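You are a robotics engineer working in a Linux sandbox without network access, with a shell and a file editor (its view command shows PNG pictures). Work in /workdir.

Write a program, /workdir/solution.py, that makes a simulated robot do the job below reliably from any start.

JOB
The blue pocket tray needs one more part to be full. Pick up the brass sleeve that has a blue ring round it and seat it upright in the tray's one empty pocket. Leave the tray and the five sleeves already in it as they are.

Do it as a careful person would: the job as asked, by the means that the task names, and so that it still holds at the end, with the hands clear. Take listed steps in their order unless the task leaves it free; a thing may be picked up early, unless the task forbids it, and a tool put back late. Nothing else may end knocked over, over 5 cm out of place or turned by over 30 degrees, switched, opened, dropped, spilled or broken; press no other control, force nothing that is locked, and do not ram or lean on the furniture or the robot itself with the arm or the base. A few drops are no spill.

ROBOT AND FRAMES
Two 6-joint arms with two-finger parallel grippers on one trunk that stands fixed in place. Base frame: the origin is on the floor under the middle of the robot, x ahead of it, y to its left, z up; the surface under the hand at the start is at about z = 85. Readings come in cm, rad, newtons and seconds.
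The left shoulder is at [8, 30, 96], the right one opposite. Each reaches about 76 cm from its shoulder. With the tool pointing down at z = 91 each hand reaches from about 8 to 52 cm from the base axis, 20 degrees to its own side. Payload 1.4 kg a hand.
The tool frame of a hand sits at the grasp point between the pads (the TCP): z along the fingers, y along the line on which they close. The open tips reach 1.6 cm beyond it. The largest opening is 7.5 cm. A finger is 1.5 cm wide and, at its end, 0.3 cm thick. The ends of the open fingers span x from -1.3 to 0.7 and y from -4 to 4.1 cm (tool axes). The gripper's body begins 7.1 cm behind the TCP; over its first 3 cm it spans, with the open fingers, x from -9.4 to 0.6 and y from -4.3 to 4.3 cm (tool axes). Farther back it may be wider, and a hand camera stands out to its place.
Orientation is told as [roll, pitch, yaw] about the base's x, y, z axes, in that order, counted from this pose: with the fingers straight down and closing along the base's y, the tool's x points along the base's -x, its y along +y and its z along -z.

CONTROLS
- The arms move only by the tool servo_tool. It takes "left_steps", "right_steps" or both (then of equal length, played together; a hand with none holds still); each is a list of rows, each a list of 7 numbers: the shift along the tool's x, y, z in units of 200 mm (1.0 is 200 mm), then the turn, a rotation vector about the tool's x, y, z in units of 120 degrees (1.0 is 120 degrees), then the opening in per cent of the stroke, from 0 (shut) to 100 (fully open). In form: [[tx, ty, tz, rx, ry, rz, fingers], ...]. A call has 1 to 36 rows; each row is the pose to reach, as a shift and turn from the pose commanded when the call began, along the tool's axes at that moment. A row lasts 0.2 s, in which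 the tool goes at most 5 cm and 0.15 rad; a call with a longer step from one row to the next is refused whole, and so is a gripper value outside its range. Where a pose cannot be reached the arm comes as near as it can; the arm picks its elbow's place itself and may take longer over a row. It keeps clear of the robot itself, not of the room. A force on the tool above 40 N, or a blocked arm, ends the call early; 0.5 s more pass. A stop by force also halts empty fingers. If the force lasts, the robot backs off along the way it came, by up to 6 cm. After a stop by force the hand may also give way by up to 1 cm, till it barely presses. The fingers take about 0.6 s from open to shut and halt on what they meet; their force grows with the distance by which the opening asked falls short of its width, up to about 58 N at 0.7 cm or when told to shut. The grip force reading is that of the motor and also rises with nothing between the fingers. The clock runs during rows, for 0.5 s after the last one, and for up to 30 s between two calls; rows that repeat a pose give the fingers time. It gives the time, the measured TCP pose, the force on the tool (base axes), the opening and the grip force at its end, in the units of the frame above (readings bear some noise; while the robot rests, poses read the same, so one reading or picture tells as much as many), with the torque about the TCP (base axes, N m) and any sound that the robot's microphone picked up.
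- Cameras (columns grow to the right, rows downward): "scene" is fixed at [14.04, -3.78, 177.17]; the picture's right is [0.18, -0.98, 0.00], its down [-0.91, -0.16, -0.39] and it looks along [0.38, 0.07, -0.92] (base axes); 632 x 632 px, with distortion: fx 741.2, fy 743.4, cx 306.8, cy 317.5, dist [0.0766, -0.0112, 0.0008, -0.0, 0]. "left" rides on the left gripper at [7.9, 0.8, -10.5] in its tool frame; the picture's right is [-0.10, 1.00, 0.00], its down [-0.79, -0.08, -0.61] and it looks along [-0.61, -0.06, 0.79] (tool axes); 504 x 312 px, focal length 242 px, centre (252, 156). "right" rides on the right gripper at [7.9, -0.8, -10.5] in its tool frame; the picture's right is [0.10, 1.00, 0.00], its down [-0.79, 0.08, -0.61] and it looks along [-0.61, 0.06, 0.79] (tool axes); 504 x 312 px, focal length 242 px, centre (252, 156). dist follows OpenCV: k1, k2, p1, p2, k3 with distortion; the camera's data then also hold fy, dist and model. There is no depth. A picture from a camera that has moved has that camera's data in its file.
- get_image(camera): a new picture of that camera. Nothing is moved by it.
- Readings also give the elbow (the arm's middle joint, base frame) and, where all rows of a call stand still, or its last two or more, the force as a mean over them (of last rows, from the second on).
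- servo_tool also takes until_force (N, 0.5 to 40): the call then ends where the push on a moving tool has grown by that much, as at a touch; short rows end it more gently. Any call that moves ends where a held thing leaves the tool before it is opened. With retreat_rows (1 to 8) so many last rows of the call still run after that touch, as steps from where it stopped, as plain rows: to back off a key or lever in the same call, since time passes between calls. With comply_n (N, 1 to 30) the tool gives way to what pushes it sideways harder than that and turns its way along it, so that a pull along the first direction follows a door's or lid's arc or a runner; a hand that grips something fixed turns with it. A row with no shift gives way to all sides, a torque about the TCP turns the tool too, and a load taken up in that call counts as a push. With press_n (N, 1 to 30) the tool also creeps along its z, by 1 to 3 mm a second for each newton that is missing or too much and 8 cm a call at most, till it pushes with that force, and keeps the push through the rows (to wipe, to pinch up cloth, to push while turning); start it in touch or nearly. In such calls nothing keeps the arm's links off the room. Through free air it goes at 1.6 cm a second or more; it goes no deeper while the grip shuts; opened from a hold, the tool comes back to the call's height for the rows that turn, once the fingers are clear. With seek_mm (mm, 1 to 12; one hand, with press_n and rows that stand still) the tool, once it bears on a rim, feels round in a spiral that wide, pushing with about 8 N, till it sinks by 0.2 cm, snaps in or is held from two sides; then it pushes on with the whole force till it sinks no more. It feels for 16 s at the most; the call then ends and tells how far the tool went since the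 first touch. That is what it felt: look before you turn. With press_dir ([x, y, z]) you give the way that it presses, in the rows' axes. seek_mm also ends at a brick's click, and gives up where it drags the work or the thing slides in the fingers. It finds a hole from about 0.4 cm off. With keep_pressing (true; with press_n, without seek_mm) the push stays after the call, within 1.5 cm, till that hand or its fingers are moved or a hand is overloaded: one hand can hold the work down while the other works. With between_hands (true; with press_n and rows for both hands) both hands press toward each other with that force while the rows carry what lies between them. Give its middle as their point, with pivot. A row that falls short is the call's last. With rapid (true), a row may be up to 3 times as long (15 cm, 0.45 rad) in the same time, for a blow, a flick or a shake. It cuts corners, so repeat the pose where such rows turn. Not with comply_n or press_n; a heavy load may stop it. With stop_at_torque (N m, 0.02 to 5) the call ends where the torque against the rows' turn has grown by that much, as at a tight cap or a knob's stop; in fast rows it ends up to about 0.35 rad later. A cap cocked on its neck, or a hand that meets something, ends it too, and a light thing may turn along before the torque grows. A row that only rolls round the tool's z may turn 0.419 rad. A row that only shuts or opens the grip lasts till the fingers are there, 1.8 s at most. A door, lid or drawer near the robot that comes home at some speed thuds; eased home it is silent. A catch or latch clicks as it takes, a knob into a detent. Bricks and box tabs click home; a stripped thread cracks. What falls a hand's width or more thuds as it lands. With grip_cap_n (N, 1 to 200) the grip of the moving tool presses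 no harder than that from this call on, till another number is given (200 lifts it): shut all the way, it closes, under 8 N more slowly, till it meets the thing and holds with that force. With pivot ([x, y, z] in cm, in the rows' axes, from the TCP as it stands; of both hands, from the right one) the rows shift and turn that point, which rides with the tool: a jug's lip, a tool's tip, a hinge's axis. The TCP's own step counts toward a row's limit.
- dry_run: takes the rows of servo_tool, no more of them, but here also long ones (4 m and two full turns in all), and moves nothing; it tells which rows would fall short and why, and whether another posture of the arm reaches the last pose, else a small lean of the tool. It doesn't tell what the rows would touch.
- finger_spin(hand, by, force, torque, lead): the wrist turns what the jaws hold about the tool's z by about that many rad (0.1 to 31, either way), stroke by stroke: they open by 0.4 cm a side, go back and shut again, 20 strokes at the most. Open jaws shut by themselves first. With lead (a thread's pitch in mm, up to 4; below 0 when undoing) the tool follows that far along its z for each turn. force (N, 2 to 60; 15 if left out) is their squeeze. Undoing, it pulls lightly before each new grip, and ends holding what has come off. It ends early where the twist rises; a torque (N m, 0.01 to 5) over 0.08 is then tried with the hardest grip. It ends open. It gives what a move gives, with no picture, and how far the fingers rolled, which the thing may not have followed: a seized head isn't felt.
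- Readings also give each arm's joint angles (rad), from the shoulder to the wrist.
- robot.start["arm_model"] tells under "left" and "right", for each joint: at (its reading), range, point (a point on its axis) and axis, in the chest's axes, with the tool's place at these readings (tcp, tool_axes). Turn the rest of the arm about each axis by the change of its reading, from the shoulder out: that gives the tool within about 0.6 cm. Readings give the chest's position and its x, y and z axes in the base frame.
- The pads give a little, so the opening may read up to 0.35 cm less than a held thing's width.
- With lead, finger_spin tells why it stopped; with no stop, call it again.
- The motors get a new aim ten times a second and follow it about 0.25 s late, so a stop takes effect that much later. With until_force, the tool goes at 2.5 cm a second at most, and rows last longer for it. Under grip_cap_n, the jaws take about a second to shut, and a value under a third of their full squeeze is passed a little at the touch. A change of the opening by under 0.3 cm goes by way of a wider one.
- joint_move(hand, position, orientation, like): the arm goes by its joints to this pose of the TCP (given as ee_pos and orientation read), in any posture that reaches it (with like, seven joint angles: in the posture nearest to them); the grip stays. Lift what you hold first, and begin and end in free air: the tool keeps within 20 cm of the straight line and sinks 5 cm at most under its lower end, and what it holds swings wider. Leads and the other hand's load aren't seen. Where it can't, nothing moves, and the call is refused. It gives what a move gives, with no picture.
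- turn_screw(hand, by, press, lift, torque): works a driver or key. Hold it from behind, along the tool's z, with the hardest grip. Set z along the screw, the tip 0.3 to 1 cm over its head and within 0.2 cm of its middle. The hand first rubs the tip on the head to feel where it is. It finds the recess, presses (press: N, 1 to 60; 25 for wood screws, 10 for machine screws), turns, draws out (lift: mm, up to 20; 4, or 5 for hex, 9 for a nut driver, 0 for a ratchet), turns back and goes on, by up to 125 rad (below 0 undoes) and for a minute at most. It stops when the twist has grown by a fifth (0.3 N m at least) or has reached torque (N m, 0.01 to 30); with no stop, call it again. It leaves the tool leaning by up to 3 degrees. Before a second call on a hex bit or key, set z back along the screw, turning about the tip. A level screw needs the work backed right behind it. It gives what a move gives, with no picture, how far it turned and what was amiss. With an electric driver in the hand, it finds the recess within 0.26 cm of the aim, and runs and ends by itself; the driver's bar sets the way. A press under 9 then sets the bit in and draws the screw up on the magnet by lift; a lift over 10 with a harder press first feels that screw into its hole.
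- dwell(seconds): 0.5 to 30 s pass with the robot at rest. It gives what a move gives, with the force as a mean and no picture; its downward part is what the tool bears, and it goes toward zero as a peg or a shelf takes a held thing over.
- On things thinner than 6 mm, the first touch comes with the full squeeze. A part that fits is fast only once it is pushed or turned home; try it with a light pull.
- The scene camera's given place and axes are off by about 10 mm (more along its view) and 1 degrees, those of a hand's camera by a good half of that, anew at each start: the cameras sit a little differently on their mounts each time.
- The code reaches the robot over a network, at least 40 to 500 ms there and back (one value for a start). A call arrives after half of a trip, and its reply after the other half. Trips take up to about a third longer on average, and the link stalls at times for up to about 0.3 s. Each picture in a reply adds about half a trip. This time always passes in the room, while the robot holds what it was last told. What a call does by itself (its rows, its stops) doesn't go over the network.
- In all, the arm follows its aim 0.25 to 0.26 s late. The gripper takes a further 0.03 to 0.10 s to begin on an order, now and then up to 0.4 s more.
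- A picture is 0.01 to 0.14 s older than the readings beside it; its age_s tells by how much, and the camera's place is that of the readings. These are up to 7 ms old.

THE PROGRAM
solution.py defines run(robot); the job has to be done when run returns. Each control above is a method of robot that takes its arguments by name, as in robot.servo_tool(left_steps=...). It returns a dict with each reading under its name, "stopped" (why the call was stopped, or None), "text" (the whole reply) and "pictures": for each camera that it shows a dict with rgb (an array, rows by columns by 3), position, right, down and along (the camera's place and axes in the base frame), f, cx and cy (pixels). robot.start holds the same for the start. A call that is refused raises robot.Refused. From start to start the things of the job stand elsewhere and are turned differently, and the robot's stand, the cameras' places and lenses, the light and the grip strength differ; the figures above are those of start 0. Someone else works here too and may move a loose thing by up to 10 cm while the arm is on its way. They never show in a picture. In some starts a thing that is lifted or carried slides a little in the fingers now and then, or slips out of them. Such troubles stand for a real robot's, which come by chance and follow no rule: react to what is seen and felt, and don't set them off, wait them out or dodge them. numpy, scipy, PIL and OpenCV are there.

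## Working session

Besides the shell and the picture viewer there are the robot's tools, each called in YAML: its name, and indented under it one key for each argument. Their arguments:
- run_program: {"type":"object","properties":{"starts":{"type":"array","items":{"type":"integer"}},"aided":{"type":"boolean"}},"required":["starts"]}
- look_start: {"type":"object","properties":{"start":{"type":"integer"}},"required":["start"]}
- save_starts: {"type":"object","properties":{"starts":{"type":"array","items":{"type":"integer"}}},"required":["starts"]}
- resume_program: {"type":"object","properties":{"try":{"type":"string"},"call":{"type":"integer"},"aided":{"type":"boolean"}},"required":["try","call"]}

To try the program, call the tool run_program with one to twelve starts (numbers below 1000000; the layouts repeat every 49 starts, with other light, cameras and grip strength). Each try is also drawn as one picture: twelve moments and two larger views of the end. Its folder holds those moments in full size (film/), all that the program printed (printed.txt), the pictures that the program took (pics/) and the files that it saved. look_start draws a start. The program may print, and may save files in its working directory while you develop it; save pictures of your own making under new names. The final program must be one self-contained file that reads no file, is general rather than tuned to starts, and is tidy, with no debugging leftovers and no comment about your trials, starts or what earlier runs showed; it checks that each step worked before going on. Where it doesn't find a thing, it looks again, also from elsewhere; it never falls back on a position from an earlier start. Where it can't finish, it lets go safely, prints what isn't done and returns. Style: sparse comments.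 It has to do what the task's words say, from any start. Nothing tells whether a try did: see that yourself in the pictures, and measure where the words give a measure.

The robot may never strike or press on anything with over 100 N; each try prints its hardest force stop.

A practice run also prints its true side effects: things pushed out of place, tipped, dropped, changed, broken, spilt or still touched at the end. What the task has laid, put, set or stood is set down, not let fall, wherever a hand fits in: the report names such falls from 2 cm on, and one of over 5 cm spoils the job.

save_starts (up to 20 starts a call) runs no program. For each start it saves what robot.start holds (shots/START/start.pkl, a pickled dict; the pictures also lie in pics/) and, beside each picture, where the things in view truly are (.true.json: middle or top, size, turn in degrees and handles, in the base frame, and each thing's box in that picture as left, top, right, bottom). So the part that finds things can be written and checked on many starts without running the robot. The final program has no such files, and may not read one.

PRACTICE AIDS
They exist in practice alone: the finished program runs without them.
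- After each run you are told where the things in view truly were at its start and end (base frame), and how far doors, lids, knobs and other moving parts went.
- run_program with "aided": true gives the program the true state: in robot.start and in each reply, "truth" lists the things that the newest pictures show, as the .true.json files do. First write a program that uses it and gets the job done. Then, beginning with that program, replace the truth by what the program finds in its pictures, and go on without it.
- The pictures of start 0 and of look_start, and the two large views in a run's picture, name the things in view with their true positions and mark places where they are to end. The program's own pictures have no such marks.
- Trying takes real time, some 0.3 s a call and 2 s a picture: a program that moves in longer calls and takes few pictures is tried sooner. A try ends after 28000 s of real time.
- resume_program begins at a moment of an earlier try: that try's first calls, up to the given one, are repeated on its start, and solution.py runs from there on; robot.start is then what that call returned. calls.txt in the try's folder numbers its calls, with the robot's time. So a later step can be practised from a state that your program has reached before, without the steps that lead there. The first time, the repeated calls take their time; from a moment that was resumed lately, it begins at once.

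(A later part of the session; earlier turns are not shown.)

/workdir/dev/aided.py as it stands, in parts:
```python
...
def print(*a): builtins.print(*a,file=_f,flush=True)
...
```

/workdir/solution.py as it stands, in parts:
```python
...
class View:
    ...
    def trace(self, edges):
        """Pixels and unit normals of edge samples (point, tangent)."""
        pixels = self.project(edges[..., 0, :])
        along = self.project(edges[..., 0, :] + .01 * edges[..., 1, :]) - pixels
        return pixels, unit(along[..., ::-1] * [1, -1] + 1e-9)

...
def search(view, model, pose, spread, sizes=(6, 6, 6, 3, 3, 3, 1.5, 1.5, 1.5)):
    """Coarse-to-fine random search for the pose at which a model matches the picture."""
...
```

run_program:
  starts: [61,53,149,182]

```text
start 61: the program ran to its end; ended at 82 s after 41 calls; force stops 0; side effects: none; picture: runs/014_start61/film.png
truly, at the start (base frame, cm): blue-ringed brass sleeve middle [56.3, 4.7, 88.2], turned -104.0 degrees; front middle pocket top [55.1, 28.8, 85.6], turned -90.0 degrees; turned brass sleeve middle [55.1, 36.3, 88.9], turned -90.0 degrees; turned brass sleeve middle [55.1, 21.3, 88.9], turned -90.0 degrees; pocket tray middle [59.0, 28.8, 85.8], turned -90.0 degrees; turned brass sleeve middle [62.9, 28.8, 88.9], turned -90.0 degrees; turned brass sleeve middle [62.9, 36.3, 88.9], turned -74.0 degrees; turned brass sleeve middle [62.9, 21.3, 88.9], turned -27.0 degrees; parts scale tare button middle [72.9, 12.3, 86.9], slid to -0.0 (shut 0.0, open 0.2); parts scale middle [81.5, 17.8, 85.9], turned -90.0 degrees
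truly, at the end (base frame, cm): blue-ringed brass sleeve middle [55.3, 28.7, 88.8], turned -77.0 degrees; front middle pocket top [55.1, 28.8, 85.6], turned -90.0 degrees; turned brass sleeve middle [55.1, 36.3, 88.9], turned -90.0 degrees; turned brass sleeve middle [55.1, 21.3, 88.9], turned -90.0 degrees; pocket tray middle [59.0, 28.8, 85.8], turned -90.0 degrees; turned brass sleeve middle [62.9, 28.8, 88.9], turned -90.0 degrees; turned brass sleeve middle [62.9, 36.3, 88.9], turned -74.0 degrees; turned brass sleeve middle [62.9, 21.3, 88.9], turned -27.0 degrees
truly, parts that move: parts scale tare button slides from 0 (shut) to 2 (open) mm: -0 at the start, -0 to -0 on the way, -0 at the end; slide out button slides from 0 (shut) to 4 (open) mm: -0 at the start, -0 to -0 on the way, -0 at the end; ram back button slides from 0 (shut) to 4 (open) mm: -0 at the start, -0 to -0 on the way, -0 at the end
The sleeve is seated in the pocket.

start 53: the program ran to its end; ended at 155 s after 72 calls; force stops 0; side effects: none; picture: runs/014_start53/film.png
truly, at the start (base frame, cm): blue-ringed brass sleeve middle [57.9, -19.8, 88.2], turned 118.0 degrees; front middle pocket top [55.1, 15.4, 85.6], turned -90.0 degrees; turned brass sleeve middle [55.1, 22.9, 88.9], turned -90.0 degrees; turned brass sleeve middle [62.9, 22.9, 88.9], turned -74.0 degrees; pocket tray middle [59.0, 15.4, 85.8], turned -90.0 degrees; turned brass sleeve middle [55.1, 7.9, 88.9], turned -90.0 degrees; turned brass sleeve middle [62.9, 15.4, 88.9], turned -90.0 degrees; turned brass sleeve middle [62.9, 7.9, 88.9], turned -27.0 degrees; cleaning cloth middle [81.0, -22.0, 85.3], its own corners [[74.3, -16.1, 85.1], [74.2, -16.7, 85.3], [74.6, -16.6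, 85.4], [74.9, -16.2, 85.6]], 27% lying open; offcut tin middle [76.0, -53.5, 88.0], turned -90.0 degrees; brass offcut middle [76.0, -53.5, 85.7], turned -90.0 degrees; parts scale tare button middle [72.9, -1.1, 86.9], slid to -0.0 (shut 0.0, open 0.2)
truly, at the end (base frame, cm): blue-ringed brass sleeve middle [55.2, 15.3, 88.8], turned 175.0 degrees; front middle pocket top [55.1, 15.4, 85.6], turned -90.0 degrees; turned brass sleeve middle [55.1, 22.9, 88.9], turned -90.0 degrees; turned brass sleeve middle [62.9, 22.9, 88.9], turned -74.0 degrees; pocket tray middle [59.0, 15.4, 85.8], turned -90.0 degrees; turned brass sleeve middle [55.1, 7.9, 88.9], turned -90.0 degrees; turned brass sleeve middle [62.9, 15.4, 88.9], turned -90.0 degrees; turned brass sleeve middle [62.9, 7.9, 88.9], turned -27.0 degrees
truly, parts that move: parts scale tare button slides from 0 (shut) to 2 (open) mm: -0 at the start, -0 to -0 on the way, -0 at the end; gauge plunger slides from 0 (shut) to 52 (open) mm: -0 at the start, -0 to -0 on the way, -0 at the end; ram out button slides from 0 (shut) to 4 (open) mm: -0 at the start, -0 to -0 on the way, -0 at the end; ram back button slides from 0 (shut) to 4 (open) mm: -0 at the start, -0 to -0 on the way, -0 at the end; slide out button slides from 0 (shut) to 4 (open) mm: -0 at the start, -0 to -0 on the way, -0 at the end; slide back button slides from 0 (shut) to 4 (open) mm: -0 at the start, -0 to -0 on the way, -0 at the end
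The sleeve is seated in the pocket.

start 149: the program ran to its end; ended at 134 s after 62 calls; force stops 0; side effects: none; picture: runs/014_start149/film.png
truly, at the start (base frame, cm): blue-ringed brass sleeve middle [75.3, -0.8, 88.2], turned 60.0 degrees; front middle pocket top [60.1, 27.9, 85.6], turned -90.0 degrees; turned brass sleeve middle [60.1, 35.4, 88.9], turned -90.0 degrees; turned brass sleeve middle [60.1, 20.4, 88.9], turned -90.0 degrees; pocket tray middle [64.0, 27.9, 85.8], turned -90.0 degrees; turned brass sleeve middle [67.9, 27.9, 88.9], turned -90.0 degrees; turned brass sleeve middle [67.9, 35.4, 88.9], turned -74.0 degrees; turned brass sleeve middle [67.9, 20.4, 88.9], turned -27.0 degrees; parts scale tare button middle [77.9, 11.4, 86.9], slid to -0.0 (shut 0.0, open 0.2)
truly, at the end (base frame, cm): blue-ringed brass sleeve middle [60.3, 27.8, 88.8], turned 95.0 degrees; front middle pocket top [60.1, 27.9, 85.6], turned -90.0 degrees; turned brass sleeve middle [60.1, 35.4, 88.9], turned -90.0 degrees; turned brass sleeve middle [60.1, 20.4, 88.9], turned -90.0 degrees; pocket tray middle [64.0, 27.9, 85.8], turned -90.0 degrees; turned brass sleeve middle [67.9, 27.9, 88.9], turned -90.0 degrees; turned brass sleeve middle [67.9, 35.4, 88.9], turned -74.0 degrees; turned brass sleeve middle [67.9, 20.4, 88.9], turned -27.0 degrees
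truly, parts that move: parts scale tare button slides from 0 (shut) to 2 (open) mm: -0 at the start, -0 to -0 on the way, -0 at the end; ram back button slides from 0 (shut) to 4 (open) mm: -0 at the start, -0 to -0 on the way, -0 at the end; ram out button slides from 0 (shut) to 4 (open) mm: -0 at the start, -0 to -0 on the way, -0 at the end; slide back button slides from 0 (shut) to 4 (open) mm: -0 at the start, -0 to -0 on the way, -0 at the end; cycle start button slides from 0 (shut) to 4 (open) mm: -0 at the start, -0 to -0 on the way, -0 at the end; clamp release button slides from 0 (shut) to 4 (open) mm: -0 at the start, -0 to -0 on the way, -0 at the end; slide out button slides from 0 (shut) to 4 (open) mm: -0 at the start, -0 to -0 on the way, -0 at the end; clamp button slides from 0 (shut) to 4 (open) mm: -0 at the start, -0 to -0 on the way, -0 at the end
The sleeve is seated in the pocket.

start 182: the program ran to its end; ended at 133 s after 62 calls; force stops 0; side effects: none; picture: runs/014_start182/film.png
truly, at the start (base frame, cm): blue-ringed brass sleeve middle [76.1, 1.8, 88.2], turned -61.0 degrees; front middle pocket top [60.1, 26.9, 85.6], turned -90.0 degrees; turned brass sleeve middle [60.1, 34.4, 88.9], turned -90.0 degrees; turned brass sleeve middle [60.1, 19.4, 88.9], turned -90.0 degrees; pocket tray middle [64.0, 26.9, 85.8], turned -90.0 degrees; turned brass sleeve middle [67.9, 26.9, 88.9], turned -90.0 degrees; turned brass sleeve middle [67.9, 34.4, 88.9], turned -74.0 degrees; turned brass sleeve middle [67.9, 19.4, 88.9], turned -27.0 degrees; parts scale tare button middle [77.9, 10.4, 86.9], slid to -0.0 (shut 0.0, open 0.2)
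truly, at the end (base frame, cm): blue-ringed brass sleeve middle [60.3, 26.8, 88.8], turned -41.0 degrees; front middle pocket top [60.1, 26.9, 85.6], turned -90.0 degrees; turned brass sleeve middle [60.1, 34.4, 88.9], turned -90.0 degrees; turned brass sleeve middle [60.1, 19.3, 88.9], turned -90.0 degrees; pocket tray middle [64.0, 26.9, 85.8], turned -90.0 degrees; turned brass sleeve middle [67.9, 34.4, 88.9], turned -74.0 degrees; turned brass sleeve middle [67.9, 26.9, 88.9], turned -90.0 degrees; turned brass sleeve middle [67.9, 19.4, 88.9], turned -27.0 degrees
truly, parts that move: parts scale tare button slides from 0 (shut) to 2 (open) mm: -0 at the start, -0 to -0 on the way, -0 at the end; slide back button slides from 0 (shut) to 4 (open) mm: -0 at the start, -0 to -0 on the way, -0 at the end; slide out button slides from 0 (shut) to 4 (open) mm: -0 at the start, -0 to -0 on the way, -0 at the end; ram back button slides from 0 (shut) to 4 (open) mm: -0 at the start, -0 to -0 on the way, -0 at the end; ram out button slides from 0 (shut) to 4 (open) mm: -0 at the start, -0 to -0 on the way, -0 at the end; clamp button slides from 0 (shut) to 4 (open) mm: -0 at the start, -0 to -0 on the way, -0 at the end; cycle start button slides from 0 (shut) to 4 (open) mm: -0 at the start, -0 to -0 on the way, -0 at the end
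The sleeve is seated in the pocket.
```

```bash
cd /workdir; grep -v 'track_tray\|#' runs/014_start182/trace.txt | cut -c1-130 | head -90
```

```text
== step
  mv l t5 [ 31.01  31.5  101.  ] tilt 29 err [-0.07 -0.03 -0.02] rot 0.2 q3 2.04 w 7.49 L0 skew [0. 0. 0.]
  mv r t10 [ 31.01 -31.5  101.  ] tilt 29 err [-0.1   0.08  0.06] rot 0.2 q3 2.04 w 7.49 L0 skew [0. 0. 0.]
      find_tray [59.88 27.68 84.88] lean 0.0 yaw -1 0.86/0.88
== inspect left
  mv l t18 [52.88 27.75 98.38] tilt 22 err [ 0.12  0.03 -0.03] rot 0.2 q3 0.99 w 7.49 L0 skew [0. 0. 0.]
      mount [-0.7   0.1   0.06] 0.84
      track_sleeve None
      find_sleeve None
== search_sleeve left
  mv l t25 [ 31.01  31.5  101.  ] tilt 31 err [-0.14 -0.01  0.  ] rot 0.2 q3 2.07 w 7.49 L0 skew [-1.  2.  0.]
      find_tray [59.88 27.68 84.86] lean 0.1 yaw -1 0.85/0.88
  mv l t33 [60.58  8.35 98.5 ] tilt 47 err [-0.09 -0.22 -0.04] rot 0.4 q3 1.02 w 7.49 L0 skew [-1.  2.  0.]
      mount [-0.71  0.15  0.07] 0.91
      track_sleeve [76.42  1.5  85.44] lean 1.1 yaw -0 0.96/0.96
== pick left -0.37769566301768914
  mv l t38 [69.07  4.6  93.72] tilt 75 err [-0.09  0.03  0.01] rot 0.3 q3 1.28 w 7.49 L0 skew [-1.  2.  1.]
      track_sleeve [76.19  1.36 85.94] lean 1.4 yaw -1 0.93/0.98
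  mv l t40 [71.49  3.31 93.35] tilt 75 err [0.1  0.16 0.26] rot 0.6 q3 1.07 w 7.49 L0 skew [-2.  3.  1.]
      track_sleeve [75.88  1.37 85.92] lean 0.8 yaw -0 0.95/0.98
  mv l t42 [73.22  2.47 92.76] tilt 75 err [ 0.09 -0.07  0.16] rot 0.6 q3 0.86 w 7.49 L0 skew [-2.  3.  2.]
      track_sleeve [75.84  1.37 85.99] lean 0.8 yaw -0 0.96/0.97
  mv l t46 [74.79  1.81 92.29] tilt 74 err [-0.04  0.08  0.09] rot 0.3 q3 0.61 w 7.49 L0 skew [-2.  2.  2.]
      track_sleeve [75.98  1.35 86.04] lean 0.5 yaw 0 0.98/0.97
      track_sleeve [76.09  1.35 86.08] lean 0.2 yaw 0 0.96/0.96
  mv l t54 [67.43  4.9  95.59] tilt 75 err [-0.13 -0.01 -1.67] rot 1.7 q3 1.37 w 5.38 L1 skew [-2.  2.  2.]
      track_sleeve [68.35  4.46 87.58] lean 1.9 yaw -0 1.00/0.97
== stage left left
  mv l t57 [59.89  7.56 95.58] tilt 75 err [-0.11  0.04 -1.24] rot 1.9 q3 1.84 w 5.38 L1 skew [-2.  2.  2.]
      track_sleeve [60.81  7.12 87.99] lean 1.7 yaw -1 0.99/0.98
  mv l t58 [59.88  7.59 93.68] tilt 74 err [ 0.   -0.05  0.13] rot 0.5 q3 1.86 w 5.38 L1 skew [-2.  2.  2.]
== set_down 1.415387322473208 7.5
  mv l t60 [59.88  7.54 91.49] tilt 74 err [ 0.1  -0.07  0.88] rot 1.5 q3 1.89 w 5.38 L1 skew [-2.  2.  2.]
  mv l t62 [59.98  7.47 92.27] tilt 76 err [-0.01 -0.1  -0.17] rot 0.2 q3 1.90 w 5.38 L0 skew [-2.  2.  2.]
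  mv l t66 [57.21  8.53 96.1 ] tilt 76 err [-0.13 -0.04 -0.43] rot 0.7 q3 2.00 w 7.49 L0 skew [-2.  2.  2.]
== step
== inspect left
  mv l t74 [53.41 26.78 99.17] tilt 24 err [ 0.02  0.05 -0.07] rot 0.3 q3 0.99 w 7.49 L0 skew [-2.  2.  2.]
      track_sleeve None
      find_sleeve [62.22  7.2  84.23] lean 0.1 yaw 0 0.93/0.97
== search_sleeve left
  mv l t81 [ 31.01  31.5  101.  ] tilt 30 err [0.06 0.03 0.05] rot 0.1 q3 2.06 w 7.49 L0 skew [-0.  2.  2.]
      find_tray [59.87 27.68 84.86] lean 0.0 yaw -1 0.86/0.88
  mv l t90 [53.16 10.84 98.5 ] tilt 28 err [-0.14 -0.14  0.06] rot 0.4 q3 0.91 w 7.49 L0 skew [-0.  2.  2.]
      track_sleeve [61.42  6.7  85.17] lean 0.9 yaw -1 0.96/0.95
== pick left -0.386019539383354
  mv l t92 [57.69  8.38 95.14] tilt 37 err [ 0.05 -0.16  0.03] rot 0.2 q3 1.00 w 7.49 L0 skew [-1.  2.  2.]
      track_sleeve [61.4   6.78 85.31] lean 0.2 yaw -0 0.97/0.97
  mv l t94 [59.28  7.67 92.89] tilt 37 err [ 0.08  0.2  -0.05] rot 0.2 q3 0.94 w 7.49 L0 skew [-1.  2.  2.]
      track_sleeve [61.5   7.06 85.37] lean 0.1 yaw 1 0.98/0.97
  mv l t96 [60.54  7.44 91.15] tilt 37 err [ 0.12 -0.07  0.08] rot 0.2 q3 0.87 w 7.49 L0 skew [-1.  2.  2.]
      track_sleeve [61.45  7.02 85.39] lean 0.1 yaw -0 0.98/0.97
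  mv l t98 [61.45  7.02 89.69] tilt 37 err [-0.19  0.04 -0.21] rot 0.4 q3 0.82 w 7.49 L0 skew [-1.  2.  2.]
      track_sleeve [61.48  7.   85.4 ] lean 0.3 yaw -0 1.00/0.98
      track_sleeve [61.49  6.92 85.42] lean 0.2 yaw -0 0.99/0.98
  mv l t102 [57.6   8.56 92.69] tilt 37 err [ 0.1  -0.07 -0.57] rot 0.3 q3 1.10 w 5.38 L1 skew [-1.  2.  2.]
      track_sleeve [57.77  8.44 88.  ] lean 0.3 yaw -0 0.99/0.98
== seat left
  mv l t108 [60.26 27.08 98.93] tilt 36 err [0.26 0.3  0.03] rot 0.5 q3 0.94 w 5.38 L1 skew [-1.  2.  2.]
      track_sleeve [60.63 27.37 94.88] lean 0.3 yaw 23 0.94/1.00
      off [0.21 0.4  8.8 ] held [2.25 0.   3.42] lean 0.3
  mv l t110 [60.32 26.95 94.67] tilt 37 err [ 0.1  -0.1  -0.41] rot 0.4 q3 1.15 w 5.38 L1 skew [-1.  2.  2.]
      track_sleeve [60.46 26.82 90.22] lean 0.2 yaw 23 0.97/0.99
      off [0.   0.18 3.99] held [ 2.23 -0.01  3.38] lean 0.3
  mv l t113 [60.42 26.66 91.98] tilt 36 err [ 0.04 -0.11  0.16] rot 0.5 q3 1.23 w 5.38 L1 skew [-1.  2.  2.]
      track_sleeve [60.46 26.53 88.11] lean 0.2 yaw 22 0.96/0.96
      off [ 0.02 -0.12  2.  ] held [2.24 0.   3.38] lean 0.3
  mv l t116 [60.41 26.66 90.58] tilt 36 err [0.04 0.24 0.19] rot 0.5 q3 1.27 w 5.38 L1 skew [-1.  2.  2.]
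      track_sleeve [60.43 26.86 86.76] lean 0.5 yaw 23 0.97/0.93
      off [-0.02 -0.04  0.65] held [2.27 0.01 3.36] lean 0.4
== set_down 0.6464221856317757 6.3
  mv l t118 [60.45 26.9  89.22] tilt 37 err [ 0.2  -0.17  0.93] rot 1.0 q3 1.31 w 5.36 L1 skew [-1.  2.  2.]
  mv l t120 [60.65 26.73 90.05] tilt 38 err [-0.03  0.07  0.01] rot 0.1 q3 1.31 w 5.36 L0 skew [-1.  2.  2.]
  mv l t124 [58.98 26.82 94.59] tilt 37 err [-0.05 -0.04 -0.42] rot 0.4 q3 1.28 w 6.27 L0 skew [-1.  2.  2.]
== step
== inspect left
  mv l t127 [53.45 26.77 99.62] tilt 24 err [ 0.02 -0.04 -0.03] rot 0.3 q3 0.96 w 7.46 L0 skew [-1.  2.  2.]
      track_sleeve [60.4  26.7  85.72] lean 0.3 yaw 1 0.95/0.86
  mv l t133 [ 31.01  31.5  101.  ] tilt 30 err [0.01 0.1  0.1 ] rot 0.3 q3 2.05 w 7.46 L0 skew [-0.  2.  1.]
```

View /workdir/runs/014_start182/film.png

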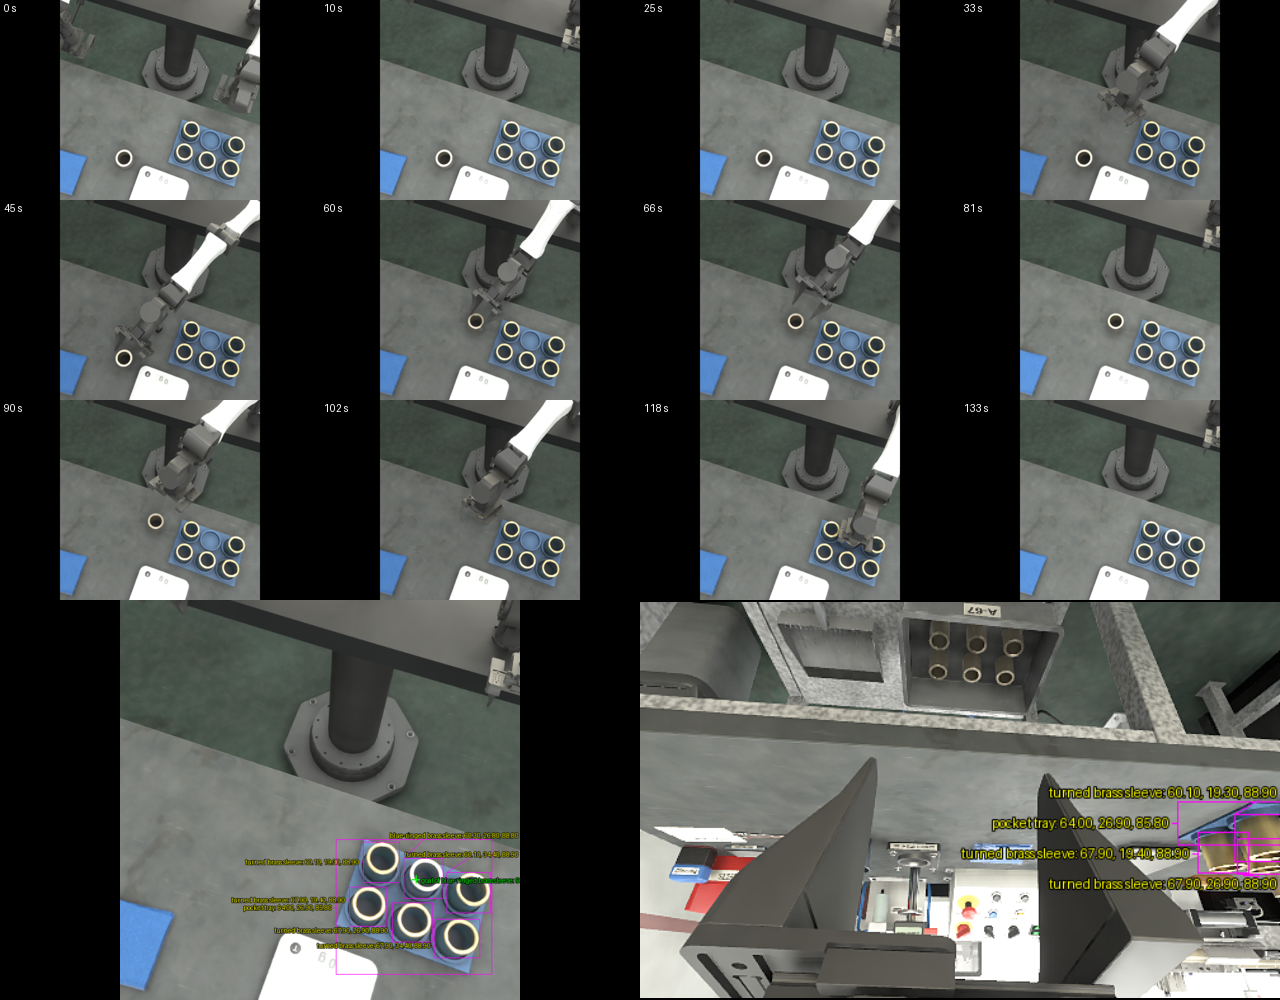

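```bash
cd /workdir; cp solution.py dev/good1_debug.py; cat > dev/summ.py <<'E'
import sys,glob,re
for d in sorted(sum([glob.glob(f'/workdir/runs/{a}*') for a in sys.argv[1:]],[])):
    T=open(d+'/trace.txt').read().split('\n')
    ev=[l.split()[1]+(l.split()[2][0] if l.split()[1]=='pick' else '') for l in T if l.startswith('==') and l.split()[1] in('pick','stage','seat','recover')]
    offs=[l for l in T if l.strip().startswith('off')]
    sh=[tuple(map(float,l.split()[-1].split('/'))) for l in T if re.search(r'track_\w+ \[',l)]
    w=[float(re.search(r' w ([\d.]+)',l).group(1)) for l in T if ' L1 ' in l]
    ms=[l.split()[-1] for l in T if 'mount' in l]
    print(d[14:],' '.join(ev),'| sights',len(offs),'| minshare %.2f tint %.2f'%(min(s[0] for s in sh),min(s[1] for s in sh)) if sh else '','| w',min(w,default=0),max(w,default=0),'| mount',ms[-1:],[l.strip()[:110] for l in T if '!!' in l or 'REFUSED' in l or 'Error' in l])
E
python3 dev/summ.py 014
```

```text
014_start149 pickr stage pickl seat | sights 4 | minshare 0.77 tint 0.61 | w 5.35 5.38 | mount ['0.94'] []
014_start182 pickl stage pickl seat | sights 4 | minshare 0.81 tint 0.60 | w 5.36 5.38 | mount ['0.91'] []
014_start53 pickr stage pickl seat | sights 9 | minshare 0.81 tint 0.61 | w 5.36 5.4 | mount ['0.93'] []
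014_start61 pickl seat | sights 6 | minshare 0.82 tint 0.58 | w 5.4 5.4 | mount ['0.93'] []
```

run_program:
  starts: [490,491,493,495,496,497,498,499,500,501]

```text
start 490: the program ran to its end; ended at 143 s after 67 calls; force stops 0; side effects: none; picture: runs/015_start490/film.png
truly, at the start (base frame, cm): blue-ringed brass sleeve middle [60.3, -18.5, 88.2], turned -56.0 degrees; front middle pocket top [45.0, 15.0, 85.6], turned -90.0 degrees; turned brass sleeve middle [45.0, 22.5, 88.9], turned -90.0 degrees; turned brass sleeve middle [52.8, 22.5, 88.9], turned -74.0 degrees; pocket tray middle [48.9, 15.0, 85.8], turned -90.0 degrees; turned brass sleeve middle [52.8, 15.0, 88.9], turned -90.0 degrees; turned brass sleeve middle [45.0, 7.5, 88.9], turned -90.0 degrees; turned brass sleeve middle [52.8, 7.5, 88.9], turned -27.0 degrees; offcut tin middle [71.0, -48.5, 88.0], turned -90.0 degrees; brass offcut middle [71.0, -48.5, 85.7], turned -90.0 degrees; parts scale tare button middle [62.8, -1.5, 86.9], slid to -0.0 (shut 0.0, open 0.2); brass offcut middle [73.0, -48.9, 85.7], turned -82.0 degrees; cleaning cloth middle [76.0, -17.0, 85.3], its own corners [[69.3, -11.1, 85.1], [69.2, -11.7, 85.3], [69.6, -11.6, 85.4], [69.9, -11.2, 85.6]], 27% lying open; gauge plunger middle [76.0, -36.0, 105.2], slid to -0.0 (shut 0.0, open 5.2); spanner middle [69.5, -62.0, 85.4], turned -86.0 degrees
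truly, at the end (base frame, cm): blue-ringed brass sleeve middle [45.2, 15.0, 88.8], turned 0.0 degrees; front middle pocket top [45.0, 15.0, 85.6], turned -90.0 degrees; turned brass sleeve middle [45.0, 22.5, 88.9], turned -90.0 degrees; turned brass sleeve middle [52.8, 22.5, 88.9], turned -74.0 degrees; pocket tray middle [48.9, 15.0, 85.8], turned -90.0 degrees; turned brass sleeve middle [52.8, 15.0, 88.9], turned -90.0 degrees; turned brass sleeve middle [45.0, 7.5, 88.9], turned -90.0 degrees; turned brass sleeve middle [52.8, 7.5, 88.9], turned -27.0 degrees
truly, parts that move: parts scale tare button slides from 0 (shut) to 2 (open) mm: -0 at the start, -0 to -0 on the way, -0 at the end; gauge plunger slides from 0 (shut) to 52 (open) mm: -0 at the start, -0 to -0 on the way, -0 at the end; ram out button slides from 0 (shut) to 4 (open) mm: -0 at the start, -0 to -0 on the way, -0 at the end; feeder emergency stop slides from 0 (shut) to 8 (open) mm: 0 at the start, 0 to 0 on the way, 0 at the end; ram back button slides from 0 (shut) to 4 (open) mm: -0 at the start, -0 to -0 on the way, -0 at the end; slide out button slides from 0 (shut) to 4 (open) mm: -0 at the start, -0 to -0 on the way, -0 at the end
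The sleeve is seated in the pocket.

start 491: the program ran to its end; ended at 77 s after 36 calls; force stops 0; side effects: none; picture: runs/015_start491/film.png
truly, at the start (base frame, cm): blue-ringed brass sleeve middle [58.0, 3.7, 88.2], turned -5.0 degrees; front middle pocket top [55.1, 22.9, 85.6], turned -90.0 degrees; turned brass sleeve middle [55.1, 30.4, 88.9], turned -90.0 degrees; pocket tray middle [59.0, 22.9, 85.8], turned -90.0 degrees; turned brass sleeve middle [55.1, 15.4, 88.9], turned -90.0 degrees; turned brass sleeve middle [62.9, 30.4, 88.9], turned -74.0 degrees; turned brass sleeve middle [62.9, 22.9, 88.9], turned -90.0 degrees; turned brass sleeve middle [62.9, 15.4, 88.9], turned -27.0 degrees; parts scale tare button middle [72.9, 6.4, 86.9], slid to -0.0 (shut 0.0, open 0.2); offcut tin middle [76.0, -48.5, 88.0], turned -90.0 degrees; cleaning cloth middle [81.0, -17.0, 85.3], its own corners [[74.3, -11.1, 85.1], [74.2, -11.7, 85.3], [74.6, -11.6, 85.4], [74.9, -11.2, 85.6]], 27% lying open
truly, at the end (base frame, cm): blue-ringed brass sleeve middle [55.2, 22.7, 88.8], turned -2.0 degrees; front middle pocket top [55.1, 22.9, 85.6], turned -90.0 degrees; turned brass sleeve middle [55.1, 30.4, 88.9], turned -90.0 degrees; turned brass sleeve middle [55.1, 15.4, 88.9], turned -90.0 degrees; pocket tray middle [59.0, 22.9, 85.8], turned -90.0 degrees; turned brass sleeve middle [62.9, 30.4, 88.9], turned -74.0 degrees; turned brass sleeve middle [62.9, 22.9, 88.9], turned -90.0 degrees; turned brass sleeve middle [62.9, 15.4, 88.9], turned -27.0 degrees
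truly, parts that move: parts scale tare button slides from 0 (shut) to 2 (open) mm: -0 at the start, -0 to -0 on the way, -0 at the end; slide out button slides from 0 (shut) to 4 (open) mm: -0 at the start, -0 to -0 on the way, -0 at the end; slide back button slides from 0 (shut) to 4 (open) mm: -0 at the start, -0 to -0 on the way, -0 at the end; ram back button slides from 0 (shut) to 4 (open) mm: -0 at the start, -0 to -0 on the way, -0 at the end; clamp button slides from 0 (shut) to 4 (open) mm: -0 at the start, -0 to -0 on the way, -0 at the end; cycle start button slides from 0 (shut) to 4 (open) mm: -0 at the start, -0 to -0 on the way, -0 at the end
The sleeve is seated in the pocket.

start 493: the program ran to its end; ended at 135 s after 62 calls; force stops 0; side effects: none; picture: runs/015_start493/film.png
truly, at the start (base frame, cm): blue-ringed brass sleeve middle [64.9, 2.4, 88.2], turned -79.0 degrees; front middle pocket top [55.1, 20.1, 85.6], turned -90.0 degrees; turned brass sleeve middle [55.1, 27.6, 88.9], turned -90.0 degrees; pocket tray middle [59.0, 20.1, 85.8], turned -90.0 degrees; turned brass sleeve middle [62.9, 27.6, 88.9], turned -74.0 degrees; turned brass sleeve middle [55.1, 12.6, 88.9], turned -90.0 degrees; turned brass sleeve middle [62.9, 20.1, 88.9], turned -90.0 degrees; turned brass sleeve middle [62.9, 12.6, 88.9], turned -27.0 degrees; parts scale tare button middle [72.9, 3.6, 86.9], slid to -0.0 (shut 0.0, open 0.2); cleaning cloth middle [81.0, -17.0, 85.3], its own corners [[74.3, -11.1, 85.1], [74.2, -11.7, 85.3], [74.6, -11.6, 85.4], [74.9, -11.2, 85.6]], 27% lying open
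truly, at the end (base frame, cm): blue-ringed brass sleeve middle [55.3, 20.0, 88.8], turned -47.0 degrees; front middle pocket top [55.1, 20.1, 85.6], turned -90.0 degrees; turned brass sleeve middle [55.1, 27.6, 88.9], turned -90.0 degrees; turned brass sleeve middle [55.1, 12.6, 88.9], turned -90.0 degrees; pocket tray middle [59.0, 20.1, 85.8], turned -90.0 degrees; turned brass sleeve middle [62.9, 27.6, 88.9], turned -74.0 degrees; turned brass sleeve middle [62.9, 20.1, 88.9], turned -90.0 degrees; turned brass sleeve middle [62.9, 12.6, 88.9], turned -27.0 degrees
truly, parts that move: parts scale tare button slides from 0 (shut) to 2 (open) mm: -0 at the start, -0 to -0 on the way, -0 at the end; slide out button slides from 0 (shut) to 4 (open) mm: -0 at the start, -0 to -0 on the way, -0 at the end; ram out button slides from 0 (shut) to 4 (open) mm: -0 at the start, -0 to -0 on the way, -0 at the end; slide back button slides from 0 (shut) to 4 (open) mm: -0 at the start, -0 to -0 on the way, -0 at the end; cycle start button slides from 0 (shut) to 4 (open) mm: -0 at the start, -0 to -0 on the way, -0 at the end; feeder emergency stop slides from 0 (shut) to 8 (open) mm: 0 at the start, 0 to 0 on the way, 0 at the end; ram back button slides from 0 (shut) to 4 (open) mm: -0 at the start, -0 to -0 on the way, -0 at the end; clamp release button slides from 0 (shut) to 4 (open) mm: -0 at the start, -0 to -0 on the way, -0 at the end
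The sleeve is seated in the pocket.

start 495: the program ran to its end; ended at 149 s after 78 calls; force stops 0; side effects: none; picture: runs/015_start495/film.png
truly, at the start (base frame, cm): blue-ringed brass sleeve middle [66.9, -11.7, 88.2], turned 130.0 degrees; front middle pocket top [51.9, 15.0, 85.6], turned -90.0 degrees; turned brass sleeve middle [51.9, 22.5, 88.9], turned -90.0 degrees; turned brass sleeve middle [59.7, 22.5, 88.9], turned -74.0 degrees; pocket tray middle [55.8, 15.0, 85.8], turned -90.0 degrees; turned brass sleeve middle [59.7, 15.0, 88.9], turned -90.0 degrees; turned brass sleeve middle [51.9, 7.5, 88.9], turned -90.0 degrees; turned brass sleeve middle [59.7, 7.5, 88.9], turned -27.0 degrees; offcut tin middle [76.0, -48.5, 88.0], turned -90.0 degrees; brass offcut middle [76.0, -48.5, 85.7], turned -90.0 degrees; parts scale tare button middle [69.7, -1.5, 86.9], slid to -0.0 (shut 0.0, open 0.2); brass offcut middle [78.0, -48.9, 85.7], turned -82.0 degrees; cleaning cloth middle [81.0, -17.0, 85.3], its own corners [[74.3, -11.1, 85.1], [74.2, -11.7, 85.3], [74.6, -11.6, 85.4], [74.9, -11.2, 85.6]], 27% lying open
truly, at the end (base frame, cm): blue-ringed brass sleeve middle [52.1, 14.9, 88.8], turned 155.0 degrees; front middle pocket top [51.9, 15.0, 85.6], turned -90.0 degrees; turned brass sleeve middle [51.9, 22.5, 88.9], turned -90.0 degrees; turned brass sleeve middle [59.7, 22.5, 88.9], turned -74.0 degrees; pocket tray middle [55.8, 15.0, 85.8], turned -90.0 degrees; turned brass sleeve middle [51.9, 7.5, 88.9], turned -90.0 degrees; turned brass sleeve middle [59.7, 15.0, 88.9], turned -90.0 degrees; turned brass sleeve middle [59.7, 7.5, 88.9], turned -27.0 degrees
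truly, parts that move: parts scale tare button slides from 0 (shut) to 2 (open) mm: -0 at the start, -0 to -0 on the way, -0 at the end; gauge plunger slides from 0 (shut) to 52 (open) mm: -0 at the start, -0 to -0 on the way, -0 at the end; ram back button slides from 0 (shut) to 4 (open) mm: -0 at the start, -0 to -0 on the way, -0 at the end; feeder emergency stop slides from 0 (shut) to 8 (open) mm: 0 at the start, 0 to 0 on the way, 0 at the end; slide out button slides from 0 (shut) to 4 (open) mm: -0 at the start, -0 to -0 on the way, -0 at the end; ram out button slides from 0 (shut) to 4 (open) mm: -0 at the start, -0 to -0 on the way, -0 at the end; slide back button slides from 0 (shut) to 4 (open) mm: -0 at the start, -0 to -0 on the way, -0 at the end
The sleeve is seated in the pocket.

start 496: the program ran to its end; ended at 149 s after 62 calls; force stops 0; side effects: none; picture: runs/015_start496/film.png
truly, at the start (base frame, cm): blue-ringed brass sleeve middle [67.8, -2.8, 88.2], turned 73.0 degrees; front middle pocket top [55.1, 21.9, 85.6], turned -90.0 degrees; turned brass sleeve middle [55.1, 29.4, 88.9], turned -90.0 degrees; pocket tray middle [59.0, 21.9, 85.8], turned -90.0 degrees; turned brass sleeve middle [55.1, 14.4, 88.9], turned -90.0 degrees; turned brass sleeve middle [62.9, 29.4, 88.9], turned -74.0 degrees; turned brass sleeve middle [62.9, 21.9, 88.9], turned -90.0 degrees; turned brass sleeve middle [62.9, 14.4, 88.9], turned -27.0 degrees; parts scale tare button middle [72.9, 5.4, 86.9], slid to -0.0 (shut 0.0, open 0.2); cleaning cloth middle [81.0, -17.0, 85.3], its own corners [[74.3, -11.1, 85.1], [74.2, -11.7, 85.3], [74.6, -11.6, 85.4], [74.9, -11.2, 85.6]], 27% lying open
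truly, at the end (base frame, cm): blue-ringed brass sleeve middle [55.3, 21.9, 88.8], turned 112.0 degrees; front middle pocket top [55.1, 21.9, 85.6], turned -90.0 degrees; turned brass sleeve middle [55.1, 29.4, 88.9], turned -90.0 degrees; turned brass sleeve middle [55.1, 14.4, 88.9], turned -90.0 degrees; pocket tray middle [59.0, 21.9, 85.8], turned -90.0 degrees; turned brass sleeve middle [62.9, 29.4, 88.9], turned -74.0 degrees; turned brass sleeve middle [62.9, 21.9, 88.9], turned -90.0 degrees; turned brass sleeve middle [62.9, 14.4, 88.9], turned -27.0 degrees
truly, parts that move: parts scale tare button slides from 0 (shut) to 2 (open) mm: -0 at the start, -0 to -0 on the way, -0 at the end; ram out button slides from 0 (shut) to 4 (open) mm: -0 at the start, -0 to -0 on the way, -0 at the end; slide out button slides from 0 (shut) to 4 (open) mm: -0 at the start, -0 to -0 on the way, -0 at the end; feeder emergency stop slides from 0 (shut) to 8 (open) mm: 0 at the start, 0 to 0 on the way, 0 at the end; slide back button slides from 0 (shut) to 4 (open) mm: -0 at the start, -0 to -0 on the way, -0 at the end; clamp button slides from 0 (shut) to 4 (open) mm: -0 at the start, -0 to -0 on the way, -0 at the end; ram back button slides from 0 (shut) to 4 (open) mm: -0 at the start, -0 to -0 on the way, -0 at the end; clamp release button slides from 0 (shut) to 4 (open) mm: -0 at the start, -0 to -0 on the way, -0 at the end
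The sleeve is seated in the pocket.

start 497: the program ran to its end; ended at 134 s after 61 calls; force stops 0; side effects: none; picture: runs/015_start497/film.png
truly, at the start (base frame, cm): blue-ringed brass sleeve middle [66.9, -0.5, 88.2], turned 145.0 degrees; front middle pocket top [60.1, 24.5, 85.6], turned -90.0 degrees; turned brass sleeve middle [60.1, 32.0, 88.9], turned -90.0 degrees; turned brass sleeve middle [60.1, 17.0, 88.9], turned -90.0 degrees; pocket tray middle [64.0, 24.5, 85.8], turned -90.0 degrees; turned brass sleeve middle [67.9, 32.0, 88.9], turned -74.0 degrees; turned brass sleeve middle [67.9, 24.5, 88.9], turned -90.0 degrees; turned brass sleeve middle [67.9, 17.0, 88.9], turned -27.0 degrees; parts scale tare button middle [77.9, 8.0, 86.9], slid to -0.0 (shut 0.0, open 0.2)
truly, at the end (base frame, cm): blue-ringed brass sleeve middle [60.3, 24.4, 88.8], turned 173.0 degrees; front middle pocket top [60.1, 24.5, 85.6], turned -90.0 degrees; turned brass sleeve middle [60.1, 32.0, 88.9], turned -90.0 degrees; turned brass sleeve middle [60.1, 17.0, 88.9], turned -90.0 degrees; pocket tray middle [64.0, 24.5, 85.8], turned -90.0 degrees; turned brass sleeve middle [67.9, 32.0, 88.9], turned -74.0 degrees; turned brass sleeve middle [67.9, 24.5, 88.9], turned -90.0 degrees; turned brass sleeve middle [67.9, 17.0, 88.9], turned -27.0 degrees
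truly, parts that move: parts scale tare button slides from 0 (shut) to 2 (open) mm: -0 at the start, -0 to -0 on the way, -0 at the end; slide out button slides from 0 (shut) to 4 (open) mm: -0 at the start, -0 to -0 on the way, -0 at the end; slide back button slides from 0 (shut) to 4 (open) mm: -0 at the start, -0 to -0 on the way, -0 at the end; ram back button slides from 0 (shut) to 4 (open) mm: -0 at the start, -0 to -0 on the way, -0 at the end; ram out button slides from 0 (shut) to 4 (open) mm: -0 at the start, -0 to -0 on the way, -0 at the end; clamp button slides from 0 (shut) to 4 (open) mm: -0 at the start, -0 to -0 on the way, -0 at the end
The sleeve is seated in the pocket.

start 498: the program ran to its end; ended at 131 s after 64 calls; force stops 0; side effects: none; picture: runs/015_start498/film.png
truly, at the start (base frame, cm): blue-ringed brass sleeve middle [53.1, -13.3, 88.2], turned 168.0 degrees; front middle pocket top [55.1, 19.6, 85.6], turned -90.0 degrees; turned brass sleeve middle [55.1, 27.1, 88.9], turned -90.0 degrees; pocket tray middle [59.0, 19.6, 85.8], turned -90.0 degrees; turned brass sleeve middle [62.9, 27.1, 88.9], turned -74.0 degrees; turned brass sleeve middle [55.1, 12.1, 88.9], turned -90.0 degrees; turned brass sleeve middle [62.9, 19.6, 88.9], turned -90.0 degrees; turned brass sleeve middle [62.9, 12.1, 88.9], turned -27.0 degrees; offcut tin middle [76.0, -48.5, 88.0], turned -90.0 degrees; brass offcut middle [76.0, -48.5, 85.7], turned -90.0 degrees; parts scale tare button middle [72.9, 3.1, 86.9], slid to -0.0 (shut 0.0, open 0.2); cleaning cloth middle [81.0, -17.0, 85.3], its own corners [[74.3, -11.1, 85.1], [74.2, -11.7, 85.3], [74.6, -11.6, 85.4], [74.9, -11.2, 85.6]], 27% lying open
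truly, at the end (base frame, cm): blue-ringed brass sleeve middle [55.3, 19.6, 88.8], turned -153.0 degrees; front middle pocket top [55.1, 19.6, 85.6], turned -90.0 degrees; turned brass sleeve middle [55.1, 27.1, 88.9], turned -90.0 degrees; turned brass sleeve middle [55.1, 12.1, 88.9], turned -90.0 degrees; pocket tray middle [59.0, 19.6, 85.8], turned -90.0 degrees; turned brass sleeve middle [62.9, 27.1, 88.9], turned -74.0 degrees; turned brass sleeve middle [62.9, 19.6, 88.9], turned -90.0 degrees; turned brass sleeve middle [62.9, 12.1, 88.9], turned -27.0 degrees
truly, parts that move: parts scale tare button slides from 0 (shut) to 2 (open) mm: -0 at the start, -0 to -0 on the way, -0 at the end; gauge plunger slides from 0 (shut) to 52 (open) mm: -0 at the start, -0 to -0 on the way, -0 at the end; ram back button slides from 0 (shut) to 4 (open) mm: -0 at the start, -0 to -0 on the way, -0 at the end; slide out button slides from 0 (shut) to 4 (open) mm: -0 at the start, -0 to -0 on the way, -0 at the end; slide back button slides from 0 (shut) to 4 (open) mm: -0 at the start, -0 to -0 on the way, -0 at the end; ram out button slides from 0 (shut) to 4 (open) mm: -0 at the start, -0 to -0 on the way, -0 at the end
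The sleeve is seated in the pocket.

start 499: the program ran to its end; ended at 84 s after 44 calls; force stops 0; side effects: none; picture: runs/015_start499/film.png
truly, at the start (base frame, cm): blue-ringed brass sleeve middle [46.9, 4.8, 88.2], turned -70.0 degrees; front middle pocket top [50.1, 29.9, 85.6], turned -90.0 degrees; turned brass sleeve middle [50.1, 22.4, 88.9], turned -90.0 degrees; turned brass sleeve middle [50.1, 37.4, 88.9], turned -90.0 degrees; pocket tray middle [54.0, 29.9, 85.8], turned -90.0 degrees; turned brass sleeve middle [57.9, 29.9, 88.9], turned -90.0 degrees; turned brass sleeve middle [57.9, 22.4, 88.9], turned -27.0 degrees; turned brass sleeve middle [57.9, 37.4, 88.9], turned -74.0 degrees; parts scale tare button middle [67.9, 13.4, 86.9], slid to -0.0 (shut 0.0, open 0.2); parts scale middle [76.5, 18.9, 85.9], turned -90.0 degrees; cleaning cloth middle [76.0, -12.0, 85.3], its own corners [[69.3, -6.1, 85.1], [69.2, -6.7, 85.3], [69.6, -6.6, 85.4], [69.9, -6.2, 85.6]], 27% lying open; spanner middle [69.5, -57.0, 85.4], turned -86.0 degrees
truly, at the end (base frame, cm): blue-ringed brass sleeve middle [50.3, 29.9, 88.8], turned -41.0 degrees; front middle pocket top [50.1, 29.9, 85.6], turned -90.0 degrees; turned brass sleeve middle [50.1, 37.4, 88.9], turned -90.0 degrees; turned brass sleeve middle [50.1, 22.4, 88.9], turned -90.0 degrees; pocket tray middle [54.0, 29.9, 85.8], turned -90.0 degrees; turned brass sleeve middle [57.9, 29.9, 88.9], turned -90.0 degrees; turned brass sleeve middle [57.9, 37.4, 88.9], turned -74.0 degrees; turned brass sleeve middle [57.9, 22.4, 88.9], turned -27.0 degrees; parts scale tare button middle [67.9, 13.4, 86.9], slid to -0.0 (shut 0.0, open 0.2); offcut tin middle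 [71.0, -43.5, 88.0], turned -90.0 degrees
truly, parts that move: parts scale tare button slides from 0 (shut) to 2 (open) mm: -0 at the start, -0 to -0 on the way, -0 at the end; slide out button slides from 0 (shut) to 4 (open) mm: -0 at the start, -0 to -0 on the way, -0 at the end; slide back button slides from 0 (shut) to 4 (open) mm: -0 at the start, -0 to -0 on the way, -0 at the end
The sleeve is seated in the pocket.

start 500: the program ran to its end; ended at 129 s after 63 calls; force stops 0; side effects: none; picture: runs/015_start500/film.png
truly, at the start (base frame, cm): blue-ringed brass sleeve middle [61.1, -2.3, 88.2], turned -90.0 degrees; front middle pocket top [51.5, 20.0, 85.6], turned -90.0 degrees; turned brass sleeve middle [51.5, 27.5, 88.9], turned -90.0 degrees; pocket tray middle [55.4, 20.0, 85.8], turned -90.0 degrees; turned brass sleeve middle [59.3, 27.5, 88.9], turned -74.0 degrees; turned brass sleeve middle [51.5, 12.5, 88.9], turned -90.0 degrees; turned brass sleeve middle [59.3, 20.0, 88.9], turned -90.0 degrees; turned brass sleeve middle [59.3, 12.5, 88.9], turned -27.0 degrees; parts scale tare button middle [69.3, 3.5, 86.9], slid to -0.0 (shut 0.0, open 0.2); parts scale middle [77.9, 9.0, 85.9], turned -90.0 degrees; offcut tin middle [81.0, -43.5, 88.0], turned -90.0 degrees; brass offcut middle [81.0, -43.5, 85.7], turned -90.0 degrees
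truly, at the end (base frame, cm): blue-ringed brass sleeve middle [51.7, 20.0, 88.8], turned -45.0 degrees; front middle pocket top [51.5, 20.0, 85.6], turned -90.0 degrees; turned brass sleeve middle [51.5, 27.5, 88.9], turned -90.0 degrees; turned brass sleeve middle [51.5, 12.5, 88.9], turned -90.0 degrees; turned brass sleeve middle [59.3, 27.5, 88.9], turned -74.0 degrees; pocket tray middle [55.4, 20.0, 85.8], turned -90.0 degrees; turned brass sleeve middle [59.3, 20.0, 88.9], turned -90.0 degrees; turned brass sleeve middle [59.3, 12.5, 88.9], turned -27.0 degrees
truly, parts that move: parts scale tare button slides from 0 (shut) to 2 (open) mm: -0 at the start, -0 to -0 on the way, -0 at the end; gauge plunger slides from 0 (shut) to 52 (open) mm: -0 at the start, -0 to -0 on the way, -0 at the end; ram out button slides from 0 (shut) to 4 (open) mm: -0 at the start, -0 to -0 on the way, -0 at the end; slide out button slides from 0 (shut) to 4 (open) mm: -0 at the start, -0 to -0 on the way, -0 at the end; slide back button slides from 0 (shut) to 4 (open) mm: -0 at the start, -0 to -0 on the way, -0 at the end; feeder emergency stop slides from 0 (shut) to 8 (open) mm: 0 at the start, 0 to 0 on the way, 0 at the end; ram back button slides from 0 (shut) to 4 (open) mm: -0 at the start, -0 to -0 on the way, -0 at the end
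The sleeve is seated in the pocket.

start 501: the program ran to its end; ended at 97 s after 50 calls; force stops 0; side effects: none; picture: runs/015_start501/film.png
truly, at the start (base frame, cm): blue-ringed brass sleeve middle [60.8, -3.4, 88.2], turned 103.0 degrees; front middle pocket top [60.1, 21.2, 85.6], turned -90.0 degrees; turned brass sleeve middle [60.1, 28.7, 88.9], turned -90.0 degrees; turned brass sleeve middle [60.1, 13.7, 88.9], turned -90.0 degrees; pocket tray middle [64.0, 21.2, 85.8], turned -90.0 degrees; turned brass sleeve middle [67.9, 28.7, 88.9], turned -74.0 degrees; turned brass sleeve middle [67.9, 21.2, 88.9], turned -90.0 degrees; turned brass sleeve middle [67.9, 13.7, 88.9], turned -27.0 degrees
truly, at the end (base frame, cm): blue-ringed brass sleeve middle [60.3, 21.1, 88.8], turned 135.0 degrees; front middle pocket top [60.1, 21.2, 85.6], turned -90.0 degrees; turned brass sleeve middle [60.1, 28.7, 88.9], turned -90.0 degrees; turned brass sleeve middle [60.1, 13.7, 88.9], turned -90.0 degrees; pocket tray middle [64.0, 21.2, 85.8], turned -90.0 degrees; turned brass sleeve middle [67.9, 28.7, 88.9], turned -74.0 degrees; turned brass sleeve middle [67.9, 21.2, 88.9], turned -90.0 degrees; turned brass sleeve middle [67.9, 13.7, 88.9], turned -27.0 degrees
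truly, parts that move: parts scale tare button slides from 0 (shut) to 2 (open) mm: -0 at the start, -0 to -0 on the way, -0 at the end; slide out button slides from 0 (shut) to 4 (open) mm: -0 at the start, -0 to -0 on the way, -0 at the end; slide back button slides from 0 (shut) to 4 (open) mm: -0 at the start, -0 to -0 on the way, -0 at the end; ram out button slides from 0 (shut) to 4 (open) mm: -0 at the start, -0 to -0 on the way, -0 at the end; gauge plunger slides from 0 (shut) to 52 (open) mm: -0 at the start, -0 to -0 on the way, -0 at the end; ram back button slides from 0 (shut) to 4 (open) mm: -0 at the start, -0 to -0 on the way, -0 at the end
The sleeve is seated in the pocket.
```

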